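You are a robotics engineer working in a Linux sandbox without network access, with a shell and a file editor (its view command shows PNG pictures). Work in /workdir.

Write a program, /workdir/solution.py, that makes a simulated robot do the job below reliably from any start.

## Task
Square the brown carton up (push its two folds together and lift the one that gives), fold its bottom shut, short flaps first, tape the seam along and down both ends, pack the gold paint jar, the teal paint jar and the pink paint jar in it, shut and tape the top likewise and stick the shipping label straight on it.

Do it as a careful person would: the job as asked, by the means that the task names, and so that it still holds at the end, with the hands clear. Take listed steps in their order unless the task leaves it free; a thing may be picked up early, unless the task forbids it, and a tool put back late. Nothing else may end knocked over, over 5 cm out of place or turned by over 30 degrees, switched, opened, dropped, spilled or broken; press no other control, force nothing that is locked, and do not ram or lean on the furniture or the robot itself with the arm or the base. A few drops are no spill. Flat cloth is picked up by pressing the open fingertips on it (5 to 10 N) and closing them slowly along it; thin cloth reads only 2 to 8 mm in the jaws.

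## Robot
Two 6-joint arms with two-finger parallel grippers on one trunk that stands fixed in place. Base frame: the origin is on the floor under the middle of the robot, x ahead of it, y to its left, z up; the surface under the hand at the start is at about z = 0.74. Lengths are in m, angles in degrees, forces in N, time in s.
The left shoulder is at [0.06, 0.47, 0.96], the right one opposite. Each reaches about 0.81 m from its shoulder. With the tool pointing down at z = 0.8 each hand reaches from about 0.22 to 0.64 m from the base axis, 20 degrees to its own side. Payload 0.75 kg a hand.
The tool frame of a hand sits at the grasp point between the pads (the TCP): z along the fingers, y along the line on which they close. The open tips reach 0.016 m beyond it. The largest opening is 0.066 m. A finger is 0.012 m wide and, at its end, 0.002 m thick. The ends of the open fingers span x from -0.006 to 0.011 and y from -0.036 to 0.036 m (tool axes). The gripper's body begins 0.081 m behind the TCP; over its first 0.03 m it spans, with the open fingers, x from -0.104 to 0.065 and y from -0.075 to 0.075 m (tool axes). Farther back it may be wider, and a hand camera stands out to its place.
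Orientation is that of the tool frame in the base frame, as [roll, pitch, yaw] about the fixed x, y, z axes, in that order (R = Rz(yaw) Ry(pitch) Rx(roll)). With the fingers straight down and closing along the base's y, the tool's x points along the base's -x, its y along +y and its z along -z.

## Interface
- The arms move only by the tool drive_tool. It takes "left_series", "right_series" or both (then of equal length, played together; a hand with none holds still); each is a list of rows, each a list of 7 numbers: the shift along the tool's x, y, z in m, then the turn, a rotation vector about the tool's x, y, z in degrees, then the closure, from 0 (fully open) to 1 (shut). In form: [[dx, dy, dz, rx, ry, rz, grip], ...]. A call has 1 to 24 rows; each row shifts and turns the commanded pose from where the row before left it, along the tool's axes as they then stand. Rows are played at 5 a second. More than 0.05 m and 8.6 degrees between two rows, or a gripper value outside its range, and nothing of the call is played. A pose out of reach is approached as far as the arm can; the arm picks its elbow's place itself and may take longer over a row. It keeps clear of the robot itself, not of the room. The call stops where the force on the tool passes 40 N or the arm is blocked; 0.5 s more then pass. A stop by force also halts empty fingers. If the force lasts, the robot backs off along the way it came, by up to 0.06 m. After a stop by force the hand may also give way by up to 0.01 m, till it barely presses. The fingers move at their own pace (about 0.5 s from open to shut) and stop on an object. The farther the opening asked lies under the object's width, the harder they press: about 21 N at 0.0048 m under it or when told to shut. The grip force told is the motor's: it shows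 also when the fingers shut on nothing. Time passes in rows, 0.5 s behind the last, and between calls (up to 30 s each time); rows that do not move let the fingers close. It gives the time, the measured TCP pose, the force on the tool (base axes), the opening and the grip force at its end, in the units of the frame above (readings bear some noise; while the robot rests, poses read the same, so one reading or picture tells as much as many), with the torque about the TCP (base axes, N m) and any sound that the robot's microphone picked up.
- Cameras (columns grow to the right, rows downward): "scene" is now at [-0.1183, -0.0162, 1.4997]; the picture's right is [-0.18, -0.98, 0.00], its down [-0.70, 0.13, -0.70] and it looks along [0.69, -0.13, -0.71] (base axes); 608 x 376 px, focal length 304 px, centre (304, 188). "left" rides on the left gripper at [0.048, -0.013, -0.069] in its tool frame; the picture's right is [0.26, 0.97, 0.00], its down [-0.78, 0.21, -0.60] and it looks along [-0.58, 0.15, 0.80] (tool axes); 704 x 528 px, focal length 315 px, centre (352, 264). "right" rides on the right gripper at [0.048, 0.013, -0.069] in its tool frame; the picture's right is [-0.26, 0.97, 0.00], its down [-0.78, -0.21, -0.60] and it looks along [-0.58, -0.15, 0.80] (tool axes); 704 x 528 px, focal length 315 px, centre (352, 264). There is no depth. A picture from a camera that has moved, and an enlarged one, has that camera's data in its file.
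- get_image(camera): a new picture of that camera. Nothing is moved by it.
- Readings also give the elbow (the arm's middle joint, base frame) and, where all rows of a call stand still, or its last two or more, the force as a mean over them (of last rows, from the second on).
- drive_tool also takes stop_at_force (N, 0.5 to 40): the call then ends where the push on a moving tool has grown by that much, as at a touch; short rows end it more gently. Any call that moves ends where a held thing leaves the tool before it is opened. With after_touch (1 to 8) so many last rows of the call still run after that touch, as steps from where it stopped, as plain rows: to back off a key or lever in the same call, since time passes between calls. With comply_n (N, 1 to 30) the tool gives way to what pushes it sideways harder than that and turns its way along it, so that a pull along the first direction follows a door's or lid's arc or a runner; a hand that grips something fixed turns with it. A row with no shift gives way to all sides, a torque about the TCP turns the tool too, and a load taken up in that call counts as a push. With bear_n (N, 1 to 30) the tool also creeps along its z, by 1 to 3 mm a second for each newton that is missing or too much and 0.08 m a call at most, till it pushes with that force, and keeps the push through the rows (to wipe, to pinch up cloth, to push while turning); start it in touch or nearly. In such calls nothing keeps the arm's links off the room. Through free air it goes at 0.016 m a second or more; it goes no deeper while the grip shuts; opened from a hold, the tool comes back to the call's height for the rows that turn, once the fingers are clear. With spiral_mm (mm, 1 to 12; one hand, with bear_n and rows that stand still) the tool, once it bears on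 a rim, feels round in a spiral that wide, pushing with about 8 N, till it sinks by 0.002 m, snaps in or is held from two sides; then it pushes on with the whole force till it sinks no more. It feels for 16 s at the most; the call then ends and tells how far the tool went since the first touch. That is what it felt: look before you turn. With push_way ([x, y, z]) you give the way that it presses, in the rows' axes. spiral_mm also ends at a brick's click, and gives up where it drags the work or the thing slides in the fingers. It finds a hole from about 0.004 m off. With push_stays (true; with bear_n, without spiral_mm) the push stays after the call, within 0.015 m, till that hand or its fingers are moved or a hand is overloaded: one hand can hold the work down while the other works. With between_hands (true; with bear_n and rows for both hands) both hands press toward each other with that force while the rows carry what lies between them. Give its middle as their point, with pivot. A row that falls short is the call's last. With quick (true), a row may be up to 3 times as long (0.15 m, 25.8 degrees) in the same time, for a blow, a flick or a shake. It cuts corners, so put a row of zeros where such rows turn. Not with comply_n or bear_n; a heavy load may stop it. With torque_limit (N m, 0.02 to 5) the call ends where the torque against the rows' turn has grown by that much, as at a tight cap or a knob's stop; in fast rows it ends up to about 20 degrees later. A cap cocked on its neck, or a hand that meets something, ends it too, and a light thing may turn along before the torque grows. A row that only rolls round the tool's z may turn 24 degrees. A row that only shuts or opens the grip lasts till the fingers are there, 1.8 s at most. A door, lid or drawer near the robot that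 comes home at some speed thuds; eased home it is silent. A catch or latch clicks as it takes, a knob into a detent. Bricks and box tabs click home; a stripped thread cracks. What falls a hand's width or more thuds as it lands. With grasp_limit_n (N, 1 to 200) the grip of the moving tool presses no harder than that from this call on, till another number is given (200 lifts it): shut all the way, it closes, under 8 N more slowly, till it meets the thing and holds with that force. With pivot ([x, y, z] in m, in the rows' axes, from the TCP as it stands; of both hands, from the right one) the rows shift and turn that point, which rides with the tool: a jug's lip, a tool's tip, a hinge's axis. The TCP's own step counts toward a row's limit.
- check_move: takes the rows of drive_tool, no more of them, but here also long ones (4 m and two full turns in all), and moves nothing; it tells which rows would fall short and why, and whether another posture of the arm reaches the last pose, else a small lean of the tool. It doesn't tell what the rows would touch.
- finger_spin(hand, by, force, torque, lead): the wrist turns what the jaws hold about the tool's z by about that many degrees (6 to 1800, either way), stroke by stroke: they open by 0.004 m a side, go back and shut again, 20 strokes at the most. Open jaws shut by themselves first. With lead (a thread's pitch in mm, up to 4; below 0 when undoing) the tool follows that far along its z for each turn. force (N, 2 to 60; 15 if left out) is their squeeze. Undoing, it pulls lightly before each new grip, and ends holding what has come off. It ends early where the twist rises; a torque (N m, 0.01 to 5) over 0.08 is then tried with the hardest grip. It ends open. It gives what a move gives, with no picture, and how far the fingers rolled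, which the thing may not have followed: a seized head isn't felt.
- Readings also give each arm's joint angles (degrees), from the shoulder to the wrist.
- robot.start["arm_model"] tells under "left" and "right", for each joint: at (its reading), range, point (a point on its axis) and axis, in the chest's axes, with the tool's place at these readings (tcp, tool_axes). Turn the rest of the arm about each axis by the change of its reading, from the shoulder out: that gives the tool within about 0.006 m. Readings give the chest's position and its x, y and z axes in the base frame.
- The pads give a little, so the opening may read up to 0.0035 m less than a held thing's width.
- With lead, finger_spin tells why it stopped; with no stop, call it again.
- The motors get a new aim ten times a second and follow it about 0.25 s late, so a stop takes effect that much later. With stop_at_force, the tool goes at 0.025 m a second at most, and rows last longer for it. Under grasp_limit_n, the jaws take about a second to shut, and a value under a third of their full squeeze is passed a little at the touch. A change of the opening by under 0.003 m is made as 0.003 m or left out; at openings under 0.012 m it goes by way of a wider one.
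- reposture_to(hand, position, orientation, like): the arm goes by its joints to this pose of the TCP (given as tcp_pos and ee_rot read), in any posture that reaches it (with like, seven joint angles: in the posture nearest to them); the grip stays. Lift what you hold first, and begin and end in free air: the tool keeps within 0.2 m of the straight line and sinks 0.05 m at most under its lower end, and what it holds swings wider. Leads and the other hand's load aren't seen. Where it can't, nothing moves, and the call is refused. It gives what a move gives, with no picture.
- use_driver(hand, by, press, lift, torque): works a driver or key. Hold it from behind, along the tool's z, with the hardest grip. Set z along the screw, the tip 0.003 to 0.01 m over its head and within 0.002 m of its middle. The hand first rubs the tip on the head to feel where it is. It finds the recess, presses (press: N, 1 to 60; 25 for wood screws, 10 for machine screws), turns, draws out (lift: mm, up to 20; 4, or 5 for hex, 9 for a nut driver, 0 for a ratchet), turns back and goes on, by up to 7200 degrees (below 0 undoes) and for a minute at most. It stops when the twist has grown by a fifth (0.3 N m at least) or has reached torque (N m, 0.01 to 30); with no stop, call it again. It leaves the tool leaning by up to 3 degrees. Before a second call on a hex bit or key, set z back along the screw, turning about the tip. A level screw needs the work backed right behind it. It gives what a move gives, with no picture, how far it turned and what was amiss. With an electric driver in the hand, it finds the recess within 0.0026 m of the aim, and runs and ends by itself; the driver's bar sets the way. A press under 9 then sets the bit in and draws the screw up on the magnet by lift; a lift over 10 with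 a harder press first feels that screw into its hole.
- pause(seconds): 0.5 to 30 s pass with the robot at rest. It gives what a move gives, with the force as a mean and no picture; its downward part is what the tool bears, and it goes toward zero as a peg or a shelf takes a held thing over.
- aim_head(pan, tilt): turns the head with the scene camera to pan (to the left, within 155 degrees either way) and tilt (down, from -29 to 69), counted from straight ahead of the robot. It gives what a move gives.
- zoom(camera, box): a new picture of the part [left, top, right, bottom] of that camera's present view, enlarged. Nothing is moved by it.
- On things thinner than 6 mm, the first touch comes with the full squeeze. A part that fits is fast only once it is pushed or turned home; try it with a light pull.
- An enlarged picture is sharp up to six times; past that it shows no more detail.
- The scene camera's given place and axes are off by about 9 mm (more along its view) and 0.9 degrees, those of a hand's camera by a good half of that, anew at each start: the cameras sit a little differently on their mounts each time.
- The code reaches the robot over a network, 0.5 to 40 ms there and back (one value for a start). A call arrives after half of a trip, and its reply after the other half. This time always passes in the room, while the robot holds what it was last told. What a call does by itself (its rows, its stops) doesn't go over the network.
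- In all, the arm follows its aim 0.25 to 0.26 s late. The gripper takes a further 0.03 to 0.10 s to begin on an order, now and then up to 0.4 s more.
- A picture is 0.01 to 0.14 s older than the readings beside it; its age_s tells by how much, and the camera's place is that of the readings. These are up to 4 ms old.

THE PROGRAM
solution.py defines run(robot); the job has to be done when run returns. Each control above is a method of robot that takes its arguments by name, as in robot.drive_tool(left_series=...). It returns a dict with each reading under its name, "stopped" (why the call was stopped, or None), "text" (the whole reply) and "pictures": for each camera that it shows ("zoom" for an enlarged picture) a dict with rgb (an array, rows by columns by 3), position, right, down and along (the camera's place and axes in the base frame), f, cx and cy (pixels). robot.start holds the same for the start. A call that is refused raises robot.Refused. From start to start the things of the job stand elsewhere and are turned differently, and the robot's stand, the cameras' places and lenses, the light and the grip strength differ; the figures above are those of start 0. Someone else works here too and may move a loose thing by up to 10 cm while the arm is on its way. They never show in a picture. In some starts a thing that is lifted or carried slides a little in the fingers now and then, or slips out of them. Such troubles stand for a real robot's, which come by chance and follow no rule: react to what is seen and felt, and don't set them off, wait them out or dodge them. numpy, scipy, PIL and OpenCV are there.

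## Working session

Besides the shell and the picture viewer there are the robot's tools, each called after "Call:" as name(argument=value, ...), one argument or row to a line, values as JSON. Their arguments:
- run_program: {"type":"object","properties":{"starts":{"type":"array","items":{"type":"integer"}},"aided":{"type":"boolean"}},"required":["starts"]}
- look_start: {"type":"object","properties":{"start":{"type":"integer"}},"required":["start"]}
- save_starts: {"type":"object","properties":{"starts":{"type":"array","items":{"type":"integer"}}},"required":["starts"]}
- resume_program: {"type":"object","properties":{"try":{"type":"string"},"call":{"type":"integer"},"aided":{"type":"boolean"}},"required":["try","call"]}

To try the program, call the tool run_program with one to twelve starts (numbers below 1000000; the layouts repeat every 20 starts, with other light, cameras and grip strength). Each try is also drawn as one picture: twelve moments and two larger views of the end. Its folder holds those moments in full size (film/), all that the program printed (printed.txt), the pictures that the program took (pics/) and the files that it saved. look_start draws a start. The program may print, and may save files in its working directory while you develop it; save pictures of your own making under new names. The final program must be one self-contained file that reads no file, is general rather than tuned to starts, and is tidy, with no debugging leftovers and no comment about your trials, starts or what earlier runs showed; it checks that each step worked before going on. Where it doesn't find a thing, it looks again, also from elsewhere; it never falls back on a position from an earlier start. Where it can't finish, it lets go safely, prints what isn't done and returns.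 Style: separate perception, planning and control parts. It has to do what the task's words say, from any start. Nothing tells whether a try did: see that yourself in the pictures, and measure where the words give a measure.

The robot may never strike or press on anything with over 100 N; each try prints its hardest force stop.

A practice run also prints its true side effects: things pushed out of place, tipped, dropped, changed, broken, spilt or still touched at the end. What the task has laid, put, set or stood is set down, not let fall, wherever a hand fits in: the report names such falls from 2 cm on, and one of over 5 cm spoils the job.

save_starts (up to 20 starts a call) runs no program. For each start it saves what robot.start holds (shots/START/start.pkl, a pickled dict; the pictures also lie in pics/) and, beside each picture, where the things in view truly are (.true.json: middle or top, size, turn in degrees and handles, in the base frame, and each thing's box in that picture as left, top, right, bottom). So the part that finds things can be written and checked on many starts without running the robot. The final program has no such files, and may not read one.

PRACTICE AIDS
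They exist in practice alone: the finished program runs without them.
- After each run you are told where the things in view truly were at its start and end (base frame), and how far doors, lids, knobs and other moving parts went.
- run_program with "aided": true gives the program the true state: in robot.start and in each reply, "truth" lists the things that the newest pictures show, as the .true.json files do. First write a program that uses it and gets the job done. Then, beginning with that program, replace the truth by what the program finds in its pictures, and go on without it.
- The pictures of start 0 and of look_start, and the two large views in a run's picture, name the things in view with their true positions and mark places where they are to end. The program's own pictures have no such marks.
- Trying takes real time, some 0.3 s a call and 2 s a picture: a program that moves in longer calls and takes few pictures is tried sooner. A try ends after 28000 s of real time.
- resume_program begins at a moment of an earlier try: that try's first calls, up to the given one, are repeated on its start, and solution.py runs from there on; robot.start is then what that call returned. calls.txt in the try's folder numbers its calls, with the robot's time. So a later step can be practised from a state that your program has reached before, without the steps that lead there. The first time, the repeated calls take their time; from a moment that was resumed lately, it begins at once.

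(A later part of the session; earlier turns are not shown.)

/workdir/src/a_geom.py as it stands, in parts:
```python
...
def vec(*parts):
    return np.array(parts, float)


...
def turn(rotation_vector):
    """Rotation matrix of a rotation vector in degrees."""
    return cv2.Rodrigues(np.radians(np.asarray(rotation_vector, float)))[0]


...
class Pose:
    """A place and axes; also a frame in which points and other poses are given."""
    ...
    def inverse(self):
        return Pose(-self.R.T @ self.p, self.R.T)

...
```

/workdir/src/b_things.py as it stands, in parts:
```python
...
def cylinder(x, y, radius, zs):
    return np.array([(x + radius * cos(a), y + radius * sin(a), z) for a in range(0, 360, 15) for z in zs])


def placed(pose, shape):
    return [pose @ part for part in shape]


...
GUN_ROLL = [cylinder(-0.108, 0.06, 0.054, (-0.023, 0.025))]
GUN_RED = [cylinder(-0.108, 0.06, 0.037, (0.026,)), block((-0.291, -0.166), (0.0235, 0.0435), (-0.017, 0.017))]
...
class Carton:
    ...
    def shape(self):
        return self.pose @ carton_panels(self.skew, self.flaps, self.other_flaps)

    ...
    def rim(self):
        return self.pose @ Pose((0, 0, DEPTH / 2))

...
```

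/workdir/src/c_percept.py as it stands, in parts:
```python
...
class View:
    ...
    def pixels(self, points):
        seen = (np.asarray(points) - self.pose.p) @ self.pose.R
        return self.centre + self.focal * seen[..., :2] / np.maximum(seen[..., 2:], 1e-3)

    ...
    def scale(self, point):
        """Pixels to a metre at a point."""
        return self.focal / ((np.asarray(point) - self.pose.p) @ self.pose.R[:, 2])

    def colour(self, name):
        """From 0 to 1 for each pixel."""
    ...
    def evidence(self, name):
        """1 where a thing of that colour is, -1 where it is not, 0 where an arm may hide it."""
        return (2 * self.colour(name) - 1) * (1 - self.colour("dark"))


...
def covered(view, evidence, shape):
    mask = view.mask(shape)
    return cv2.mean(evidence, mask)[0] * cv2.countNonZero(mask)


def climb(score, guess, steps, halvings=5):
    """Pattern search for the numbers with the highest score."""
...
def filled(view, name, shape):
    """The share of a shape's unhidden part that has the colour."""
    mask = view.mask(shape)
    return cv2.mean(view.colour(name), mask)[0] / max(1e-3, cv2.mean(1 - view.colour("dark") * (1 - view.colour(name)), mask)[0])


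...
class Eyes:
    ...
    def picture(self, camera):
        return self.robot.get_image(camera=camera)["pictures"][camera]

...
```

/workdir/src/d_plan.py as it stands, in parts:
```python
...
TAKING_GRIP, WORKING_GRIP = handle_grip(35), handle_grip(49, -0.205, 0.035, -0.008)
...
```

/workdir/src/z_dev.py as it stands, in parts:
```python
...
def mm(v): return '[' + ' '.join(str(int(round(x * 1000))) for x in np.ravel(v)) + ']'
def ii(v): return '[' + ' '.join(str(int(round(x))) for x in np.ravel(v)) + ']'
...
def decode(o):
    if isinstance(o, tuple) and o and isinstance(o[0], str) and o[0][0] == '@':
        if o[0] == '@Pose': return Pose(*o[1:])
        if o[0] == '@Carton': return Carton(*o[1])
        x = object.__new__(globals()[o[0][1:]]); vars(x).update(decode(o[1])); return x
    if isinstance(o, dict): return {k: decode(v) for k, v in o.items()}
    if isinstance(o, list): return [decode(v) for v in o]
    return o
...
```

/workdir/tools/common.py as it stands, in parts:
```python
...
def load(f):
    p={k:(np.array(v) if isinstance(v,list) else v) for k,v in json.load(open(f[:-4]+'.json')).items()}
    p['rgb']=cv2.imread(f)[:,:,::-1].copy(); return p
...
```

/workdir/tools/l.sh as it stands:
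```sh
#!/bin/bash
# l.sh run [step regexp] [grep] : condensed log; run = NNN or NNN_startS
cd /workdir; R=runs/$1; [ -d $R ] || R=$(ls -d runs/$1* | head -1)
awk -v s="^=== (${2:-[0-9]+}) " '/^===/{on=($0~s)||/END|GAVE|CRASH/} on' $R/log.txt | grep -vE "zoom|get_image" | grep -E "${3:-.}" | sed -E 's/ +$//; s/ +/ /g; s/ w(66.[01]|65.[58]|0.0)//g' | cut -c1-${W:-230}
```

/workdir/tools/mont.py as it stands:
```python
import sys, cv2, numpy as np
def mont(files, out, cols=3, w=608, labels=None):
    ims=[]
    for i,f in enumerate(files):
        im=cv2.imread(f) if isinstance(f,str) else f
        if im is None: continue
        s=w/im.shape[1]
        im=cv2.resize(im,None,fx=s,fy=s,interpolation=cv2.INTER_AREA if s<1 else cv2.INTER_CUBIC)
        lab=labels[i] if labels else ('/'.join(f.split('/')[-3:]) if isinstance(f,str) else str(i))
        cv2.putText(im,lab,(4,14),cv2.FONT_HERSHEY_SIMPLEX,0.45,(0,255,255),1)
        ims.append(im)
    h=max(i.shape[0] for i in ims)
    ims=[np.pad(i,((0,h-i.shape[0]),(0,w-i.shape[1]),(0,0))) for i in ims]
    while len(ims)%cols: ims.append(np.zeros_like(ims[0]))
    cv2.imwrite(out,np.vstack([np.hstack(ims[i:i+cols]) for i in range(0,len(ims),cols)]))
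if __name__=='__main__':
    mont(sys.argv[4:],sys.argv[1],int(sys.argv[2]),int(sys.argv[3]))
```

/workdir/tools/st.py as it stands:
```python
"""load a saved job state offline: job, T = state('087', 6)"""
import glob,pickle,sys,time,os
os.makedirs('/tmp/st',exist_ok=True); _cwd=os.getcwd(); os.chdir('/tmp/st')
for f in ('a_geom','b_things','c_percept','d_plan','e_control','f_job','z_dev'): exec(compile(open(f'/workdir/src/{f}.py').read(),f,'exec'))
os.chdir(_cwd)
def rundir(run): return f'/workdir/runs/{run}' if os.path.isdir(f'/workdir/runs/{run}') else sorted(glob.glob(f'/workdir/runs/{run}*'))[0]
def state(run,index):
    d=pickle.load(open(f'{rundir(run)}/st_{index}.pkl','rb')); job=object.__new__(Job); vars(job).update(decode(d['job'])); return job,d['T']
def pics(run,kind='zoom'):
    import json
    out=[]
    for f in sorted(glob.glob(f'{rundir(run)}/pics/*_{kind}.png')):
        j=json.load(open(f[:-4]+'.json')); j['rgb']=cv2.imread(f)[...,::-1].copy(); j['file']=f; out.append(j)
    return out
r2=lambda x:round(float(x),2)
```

Call:
resume_program(
  try="runs/099_start25",
  call=219,
  aided=true,
)

```text
start 25: the program ran to its end; ended at 477 s after 54 calls; force stops 0; side effects: order carton back bottom is still touched; order gun is still touched; picture: runs/100_start25/film.png
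truly, at the start (base frame, m): brown carton middle [0.434, -0.163, 0.742], turned -94.0 degrees; gold paint jar middle [0.418, 0.122, 0.772], turned 7.0 degrees; brown carton inside top [0.392, -0.16, 0.818], turned -94.0 degrees; teal paint jar middle [0.329, 0.074, 0.772], turned -33.0 degrees; pink paint jar middle [0.45, 0.039, 0.772], turned 170.0 degrees; shipping label middle [0.618, 0.072, 0.815], turned -72.0 degrees; purple t-shirt middle [0.399, 0.303, 0.761], its own corners (two of the hem, then the upper outer ends) [[0.356, 0.295, 0.745], [0.342, 0.322, 0.742], [0.385, 0.258, 0.741], [0.342, 0.376, 0.741]], the middle of its top edge [0.438, 0.292, 0.746], 27% lying open; brown carton left bottom flap middle [0.354, -0.123, 0.748], turned to 0.0 degrees (shut 90.0, open 0.0); brown carton front bottom flap middle [0.348, -0.157, 0.742], turned to 0.0 degrees (shut 90.0, open 0.0); brown carton back bottom flap middle [0.339, -0.307, 0.751], turned to 0.0 degrees (shut 90.0, open 0.0); brown carton left wall middle [0.436, -0.128, 0.748], turned to 2.0 degrees (shut 90.0, open 0.0); brown carton back wall middle [0.425, -0.312, 0.751], turned to 178.0 degrees (shut 90.0, open 0.0); label feeder middle [0.643, 0.08, 0.777], turned -72.0 degrees; brown carton left top flap middle [0.519, -0.133, 0.748], turned to 0.0 degrees (shut 90.0, open 0.0); brown carton front top flap middle [0.52, -0.168, 0.742], turned to 0.0 degrees (shut 90.0, open 0.0); brown carton back top flap middle [0.511, -0.318, 0.751], turned to 0.0 degrees (shut 90.0, open 0.0)
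truly, at the end (base frame, m): brown carton middle [0.323, -0.194, 0.862], turned -33.0 degrees; gold paint jar middle [0.36, 0.48, 0.772], turned 52.0 degrees; brown carton inside top [0.364, -0.13, 0.905], turned -33.0 degrees; teal paint jar middle [0.359, 0.578, 0.772], turned 43.0 degrees; pink paint jar middle [0.463, 0.476, 0.772], turned -149.0 degrees; shipping label middle [0.618, 0.072, 0.815], turned -72.0 degrees; brown carton back bottom flap middle [0.391, -0.085, 0.94], turned to 40.1 degrees (shut 90.0, open 0.0); brown carton left bottom flap middle [0.301, -0.088, 0.899], turned to 102.0 degrees (shut 90.0, open 0.0); red tape gun middle [0.432, -0.169, 1.116], turned -92.0 degrees; brown carton front bottom flap middle [0.338, -0.171, 0.936], turned to 48.5 degrees (shut 90.0, open 0.0); brown carton back wall middle [0.404, -0.064, 0.863], turned to 89.3 degrees (shut 90.0, open 0.0); brown carton left wall middle [0.27, -0.068, 0.863], turned to 90.7 degrees (shut 90.0, open 0.0); brown carton right bottom flap middle [0.425, -0.17, 0.901], turned to 99.6 degrees (shut 90.0, open 0.0); brown carton left top flap middle [0.27, -0.068, 0.78], turned to 0.0 degrees (shut 90.0, open 0.0); brown carton back top flap middle [0.408, -0.059, 0.777], turned to -8.5 degrees (shut 90.0, open 0.0); brown carton front top flap middle [0.327, -0.187, 0.777], turned to 11.9 degrees (shut 90.0, open 0.0)
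truly, parts that move: brown carton left bottom flap turns from 90 (shut) to 0 (open) degrees: 0 at the start, -11.8 to 172 on the way, 102 at the end; brown carton front bottom flap turns from 90 (shut) to 0 (open) degrees: 0 at the start, 0 to 86.4 on the way, 48.5 at the end; brown carton back bottom flap turns from 90 (shut) to 0 (open) degrees: 0 at the start, -0.1 to 40.1 on the way, 40.1 at the end; brown carton left wall turns from 90 (shut) to 0 (open) degrees: 2 at the start, 2 to 131.4 on the way, 90.7 at the end; brown carton back wall turns from 90 (shut) to 0 (open) degrees: 178 at the start, 48.5 to 178 on the way, 89.3 at the end; brown carton left top flap turns from 90 (shut) to 0 (open) degrees: 0 at the start, 0 to 0 on the way, 0 at the end; brown carton front top flap turns from 90 (shut) to 0 (open) degrees: 0 at the start, -0.1 to 15 on the way, 11.9 at the end; brown carton back top flap turns from 90 (shut) to 0 (open) degrees: 0 at the start, -9.3 to 1.7 on the way, -8.5 at the end
  return _methods._mean(a, axis=axis, dtype=dtype,
  ret = um.true_divide(
Traceback (most recent call last):
  File "solution.py", line 2004, in run
    if not job.attempt(*steps[index]): log('=== GAVE UP'); break
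           ~~~~~~~~~~~^^^^^^^^^^^^^^^
  File "solution.py", line 1853, in attempt
    if self.succeeds(*step):
       ~~~~~~~~~~~~~^^^^^^^
  File "solution.py", line 1845, in succeeds
    step(*arguments)
    ~~~~^^^^^^^^^^^^
  File "solution.py", line 1761, in shut_and_tape
    self.lay_tape(carton)
    ~~~~~~~~~~~~~^^^^^^^^
  File "solution.py", line 2017, in lay_tape
    raise RuntimeError('end of experiment')
RuntimeError: end of experiment
```

```bash
cd /workdir && W=220 tools/l.sh 100_start25 9 | head -24; ls runs/100_start25/pics | grep png | tr '\n' ' '; cd runs/100_start25/pics; python3 /workdir/tools/mont.py /tmp/m.png 3 560 $(ls *_zoom.png *_left.png *_right.png | sort | tail -15 | sed -n '1,3p;10,12p')
```

```text
=== 9 shut and tape the bottom (after call 219, t=402.0, real 0)
>> saw carton [372 -87] h53.8 roll0 sk4.9 fl0 ERR [1 -1 -1] h-0.2 sk2.5
#222 fold_longs:1692 |l p[550 369 1163] e[0 2 1] F[-10 3 -6] w47.7 |r p[476 -373 1170] e[1 -1 1] F[2 0 4] w47.9 || C[372 -85 864] hrt[53 0 0] sk0 rbf=100
#223 fold_longs:1692 |l p[374 6 1037] e[0 1 -1] F[2 -1 4] w47.7 |r p[324 -158 1051] e[2 0 1] F[2 0 3] w47.9 || C[371 -86 864] hrt[54 0 0] sk2 lbf=102 rbf=100
#224 fold_longs:1693 |l p[374 6 1017] e[0 0 -1] F[1 0 4] w47.7 |r p[322 -158 1030] e[1 0 0] F[1 0 5] w47.9
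#227 fold_longs:1696 |l p[357 -28 975] e[11 5 7] F[1 8 4] w48.3 |r p[359 -110 953] e[-1 1 5] F[1 1 11] w24.4 || C[381 -90 864] hrt[59 0 0] sk2 bbf=25 fbf=72 ftf=4 lbf=102 rbf=100
#228 fold_longs:1696 |l p[342 -58 953] e[10 -3 38] r[-3 -2 1] F[-5 16 20] w49.8 |r p[361 -121 927] e[1 0 2] F[0 -1 6] || C[367 -122 862] hrt[63 0 0] sk3 bbf=34 btf=-9 fbf=86 ftf=15 lbf=102 rbf=100
#229 fold_longs:1698 |r p[329 -164 1018] e[0 -1 0] F[5 6 -1] || C[364 -128 863] hrt[58 0 0] sk-0 bbf=39 btf=-8 fbf=48 ftf=13 lbf=102 rbf=100
#230 fold_longs:1699 |r p[404 -679 1329] e[0 0 0] F[1 0 -6] || C[364 -128 863] hrt[58 0 0] sk-0 bbf=40 btf=-8 fbf=48 ftf=13 lbf=102 rbf=100
>> saw carton [365 -127] h59.0 roll0 sk4.9 fl90 ERR [1 1 0] h1.1 sk5.3
>> saw gun [602 -587] 3
#236 take_gun:1706 |r p[414 -561 1014] e[-1 -2 0] F[0 -2 6] w65.9 || C[364 -128 863] hrt[58 0 0] sk-0 bbf=40 btf=-8 fbf=47 ftf=13 lbf=102 rbf=100
#237 take_gun:1706 |r p[405 -566 869] e[1 -1 1] F[1 -1 2] w65.9
#238 take_gun:1707 |r p[405 -565 819] e[1 0 0] F[0 -2 2] w65.9
#242 take_gun:1711 |r p[406 -566 763] e[2 -1 0] F[-5 1 7] w21.8 || C[364 -128 863] hrt[58 0 0] sk-0 bbf=40 btf=-8 fbf=47 ftf=12 lbf=102 rbf=100
#243 take_gun:1713 |r p[402 -565 871] e[-2 1 -5] F[0 2 -11] w21.6 || C[364 -129 863] hrt[58 0 0] sk-0 bbf=40 btf=-8 fbf=47 ftf=12 lbf=102 rbf=100
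#244 take_gun:1714 |r p[405 -566 1076] e[1 0 -4] F[13 -3 1] w21.6
#245 take_gun:1714 |r p[405 -566 1076] e[1 0 -3] F[12 -3 1] w21.6
#246 lay_tape:2010 |r p[577 -247 1129] e[2 -3 -8] F[-18 -4 -13] w21.6 || C[364 -129 863] hrt[57 0 0] sk-0 bbf=40 btf=-8 fbf=47 ftf=12 lbf=102 rbf=100 roller[271 47 29] lean2 side-3
#247 lay_tape:2011 |r p[576 -243 1140] e[1 1 3] F[-6 0 -12] w21.6 roller[177 -20 56] lean-10 side-12
#248 lay_tape:2011 |r p[575 -243 1133] e[1 1 -4] F[24 4 7] w21.6 roller[175 -22 50] lean-11 side-13
#249 lay_tape:2013 |r p[575 -243 1132] e[0 1 -4] F[24 5 6] w21.6 roller[175 -23 49] lean-11 side-13
#254 lay_tape:2013 |r p[607 -264 1079] e[-1 0 -3] F[-24 -2 -12] w21.6 roller[172 -23 18] lean-25 side-13
#259 lay_tape:2013 |r p[559 -233 1152] e[1 0 -5] F[24 5 7] w21.6 roller[155 -28 70] lean-11 side-13
258_zoom.png 264_zoom.png 271_zoom.png 273_zoom.png 279_zoom.png 280_right.png 291_zoom.png 292_left.png 293_right.png 296_zoom.png 297_left.png 298_right.png 301_zoom.png 302_left.png 303_right.png 306_zoom.png 307_left.png 308_right.png 311_zoom.png 312_left.png 313_right.png 
```

View /tmp/m.png

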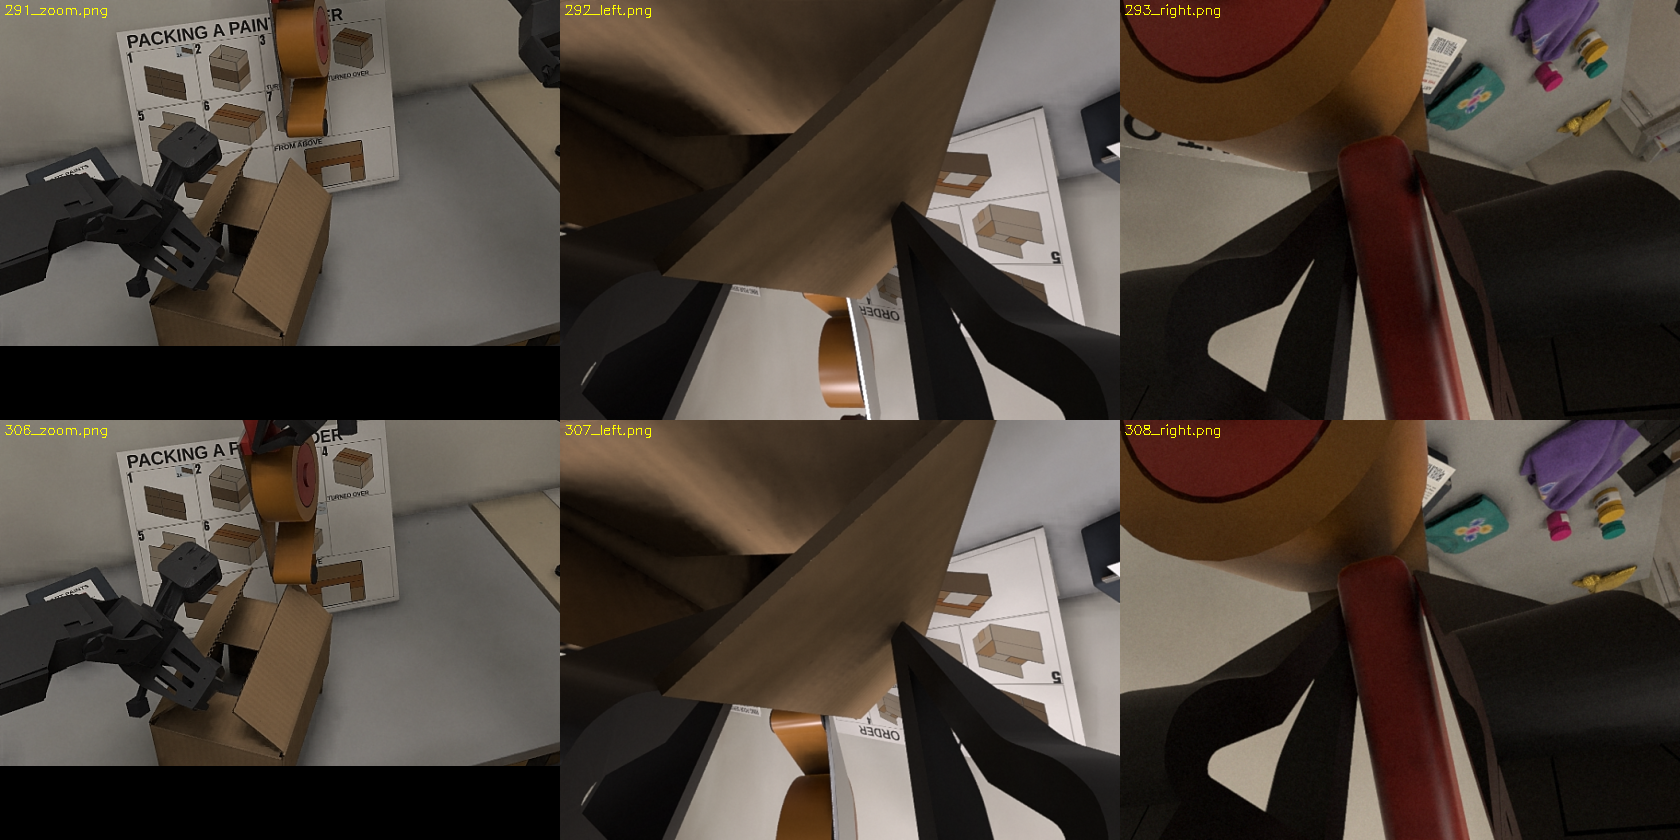

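```bash
cd /workdir && cat > tools/gunfit.py <<'EOF'
exec(open('tools/st.py').read())
D=decode(pickle.load(open(rundir(sys.argv[1])+'/gun.pkl','rb')))
GUN_STRIP=[np.array([(x,y,z) for x,y in ((-0.115,0.0065),(-0.002,-0.012)) for z in (-0.023,0.025)]), cylinder(0,0,0.012,(-0.023,0.025))]
def find_held_gun(view, guess):
    tape,red=view.evidence("tape"),view.evidence("red")
    body=np.maximum(tape,red)
    usual=vec(0.004,0.004,0.004,3,8,3)
    grip=Pose(WORKING_GRIP.p)
    def gun(x): return guess@grip@Pose(x[:3],turn(x[3:]))@grip.inverse()
    area=view.scale(guess.p)**2
    def score(x):
        g=gun(x)
        return (covered(view,body,placed(g,GUN_ROLL+GUN_STRIP))+covered(view,red,placed(g,GUN_RED)))/area-0.00003*np.sum((x/usual)**2)
    x,s=max((climb(score,vec(0,0,0,0,p,0),usual,3) for p in (-12,0)),key=lambda r:r[1])
    return gun(x),x,s
ims=[]
for d in D:
    v=d['zoom']; v.hsv=None; guess=d['pose']@WORKING_GRIP.inverse(); t=time.time()
    g,x,s=find_held_gun(v,guess); rim=d['carton'].rim.inverse()
    print(d['point'],'guess',mm((rim@guess).p),'fit',mm((rim@g).p),'true',mm((rim@d['true']).p),mm(x[:3]),ii(x[3:]),round(s,5),r2(time.time()-t), r2(filled(v,'tape',placed(g,GUN_STRIP))))
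    im=v.picture['rgb'][...,::-1].copy()
    for G,c in ((guess,(255,0,0)),(g,(0,255,0))):
        for part in placed(G,GUN_ROLL+GUN_STRIP+GUN_RED): cv2.polylines(im,[cv2.convexHull(np.int32(v.pixels(part)))],True,c,1)
    m=np.uint8(np.dstack([v.colour('red')*0,v.colour('tape'),v.colour('red')])*255)
    c=np.int32(v.pixels(g@(-0.1,0.03,0))); w=im.shape[1]//6
    ims.append(np.hstack([a[:im.shape[0]*2//3,max(0,c[0]-w):c[0]+w] for a in (im,m)]))
sys.path.insert(0,'tools'); from mont import mont
mont(ims,'/tmp/m.png',3,600)
EOF
python3 tools/gunfit.py 100
```

```text
(0.17, 0.03, -10) guess [169 0 26] fit [187 -33 39] true [174 -30 49] [-11 4 -12] [-4 -12 3] 0.00726 0.55 0.87
(0.16, 0.0, -25) guess [159 -2 -3] fit [169 -39 7] true [172 -32 18] [-7 0 -8] [-5 -12 0] 0.006 0.6 0.82
(0.15, 0.05, -10) guess [148 -1 46] fit [176 -34 52] true [154 -31 69] [-7 2 -12] [-4 -12 6] 0.00765 0.72 0.87
(0.108, 0.045, 8) guess [102 -1 42] fit [112 -35 56] true [101 -31 64] [-8 4 -12] [-6 -12 2] 0.00694 0.96 0.82
(0.05, 0.04, 8) guess [44 0 40] fit [50 -34 59] true [45 -27 62] [-11 7 -12] [-6 -12 0] 0.00815 0.63 0.86
```

View /tmp/m.png

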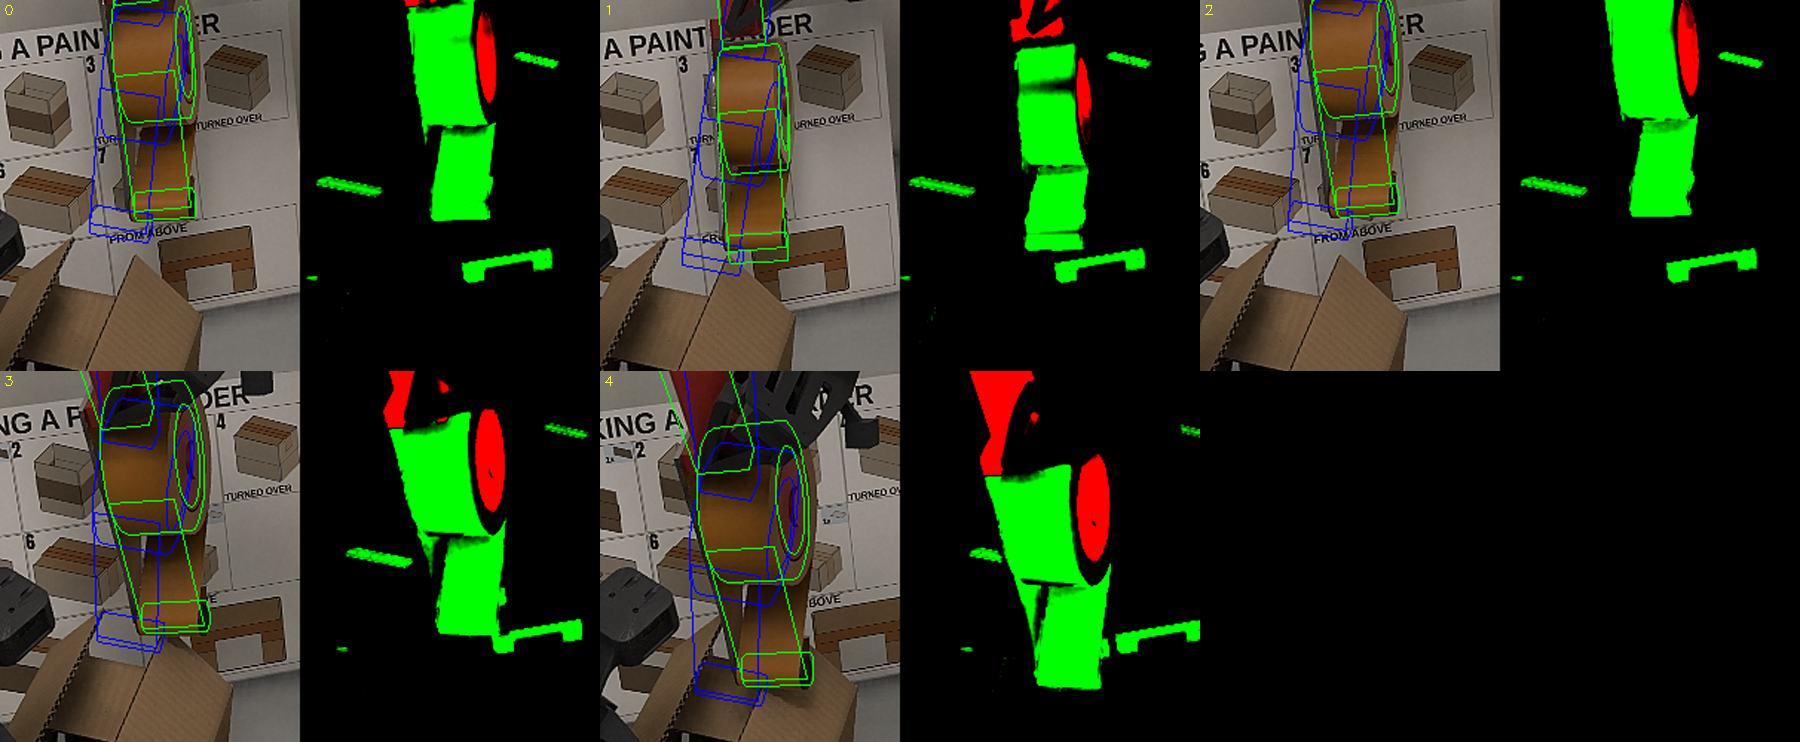

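```bash
cd /workdir && sed -i 's/for x,y in ((-0.115,0.0065),(-0.002,-0.012))/for x,y in ((-0.064,0.091),(-0.01,-0.007))/' tools/gunfit.py && python3 tools/gunfit.py 100
```

```text
(0.17, 0.03, -10) guess [169 0 26] fit [181 -33 43] true [174 -30 49] [-12 4 -12] [-4 -12 1] 0.00781 0.67 0.85
(0.16, 0.0, -25) guess [159 -2 -3] fit [179 -35 8] true [172 -32 18] [-12 6 -11] [-4 -12 2] 0.00628 0.76 0.85
(0.15, 0.05, -10) guess [148 -1 46] fit [165 -34 57] true [154 -31 69] [-9 5 -12] [-4 -12 2] 0.00822 0.68 0.85
(0.108, 0.045, 8) guess [102 -1 42] fit [107 -34 59] true [101 -31 64] [-10 5 -12] [-4 -12 0] 0.00772 0.66 0.76
(0.05, 0.04, 8) guess [44 0 40] fit [56 -25 50] true [45 -27 62] [-7 4 -5] [-4 -8 2] 0.00865 0.72 0.76
```

View /tmp/m.png

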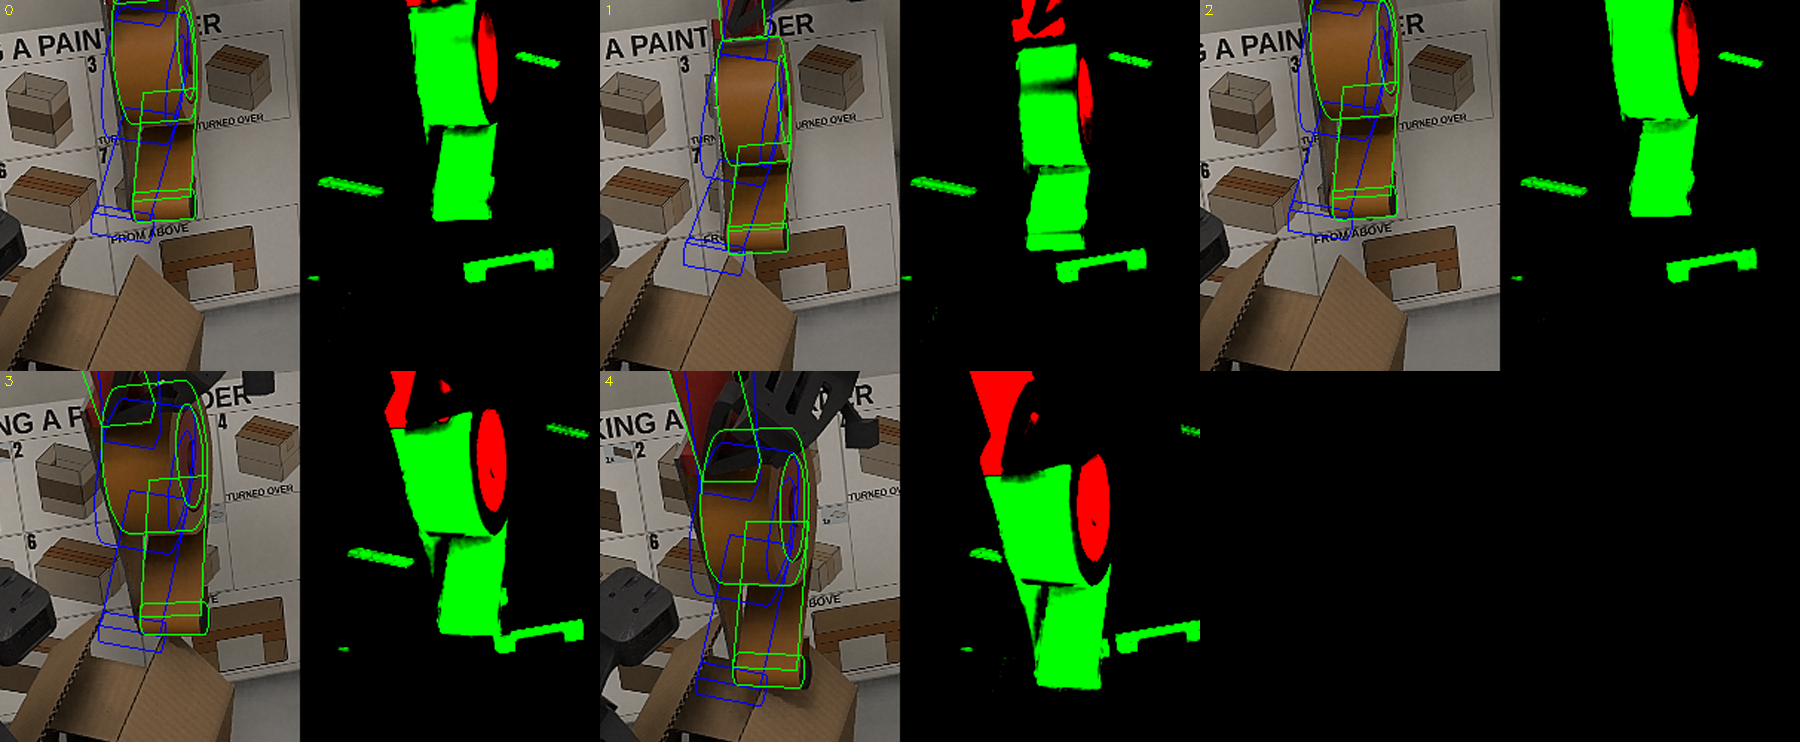

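```bash
cd /workdir && python3 - <<'EOF'
exec(open('tools/st.py').read())
D=decode(pickle.load(open(rundir('100')+'/gun.pkl','rb')))
for d in D: print(d['point'], {k:v for k,v in d['T']['red tape gun'].items() if k not in('name','box')}, mm(d['true'].p))
j,T=state('099_start25',2); print(T['red tape gun'])
EOF
```

```text
(0.17, 0.03, -10) {'centre': [0.579, -0.256, 1.086], 'size': [0.307, 0.125, 0.058], 'yaw': -163.0, 'tilt': 78, 'foot_top_z': [0.92, 1.251], 'handles': [[0.59, -0.24, 1.179]]} [499 -242 960]
(0.16, 0.0, -25) {'centre': [0.601, -0.272, 1.032], 'size': [0.307, 0.125, 0.058], 'yaw': 176.0, 'tilt': 79, 'foot_top_z': [0.865, 1.2], 'handles': [[0.632, -0.268, 1.122]]} [496 -243 929]
(0.15, 0.05, -10) {'centre': [0.562, -0.247, 1.105], 'size': [0.307, 0.125, 0.058], 'yaw': -164.0, 'tilt': 78, 'foot_top_z': [0.94, 1.271], 'handles': [[0.574, -0.231, 1.198]]} [481 -233 980]
(0.108, 0.045, 8) {'centre': [0.481, -0.199, 1.118], 'size': [0.307, 0.125, 0.058], 'yaw': -96.0, 'tilt': 78, 'foot_top_z': [0.956, 1.279], 'handles': [[0.469, -0.169, 1.207]]} [435 -206 975]
(0.05, 0.04, 8) {'centre': [0.432, -0.169, 1.116], 'size': [0.307, 0.125, 0.058], 'yaw': -92.0, 'tilt': 79, 'foot_top_z': [0.954, 1.278], 'handles': [[0.418, -0.14, 1.206]]} [389 -174 973]Traceback (most recent call last):
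  File "<stdin>", line 4, in <module>
KeyError: 'red tape gun'
```

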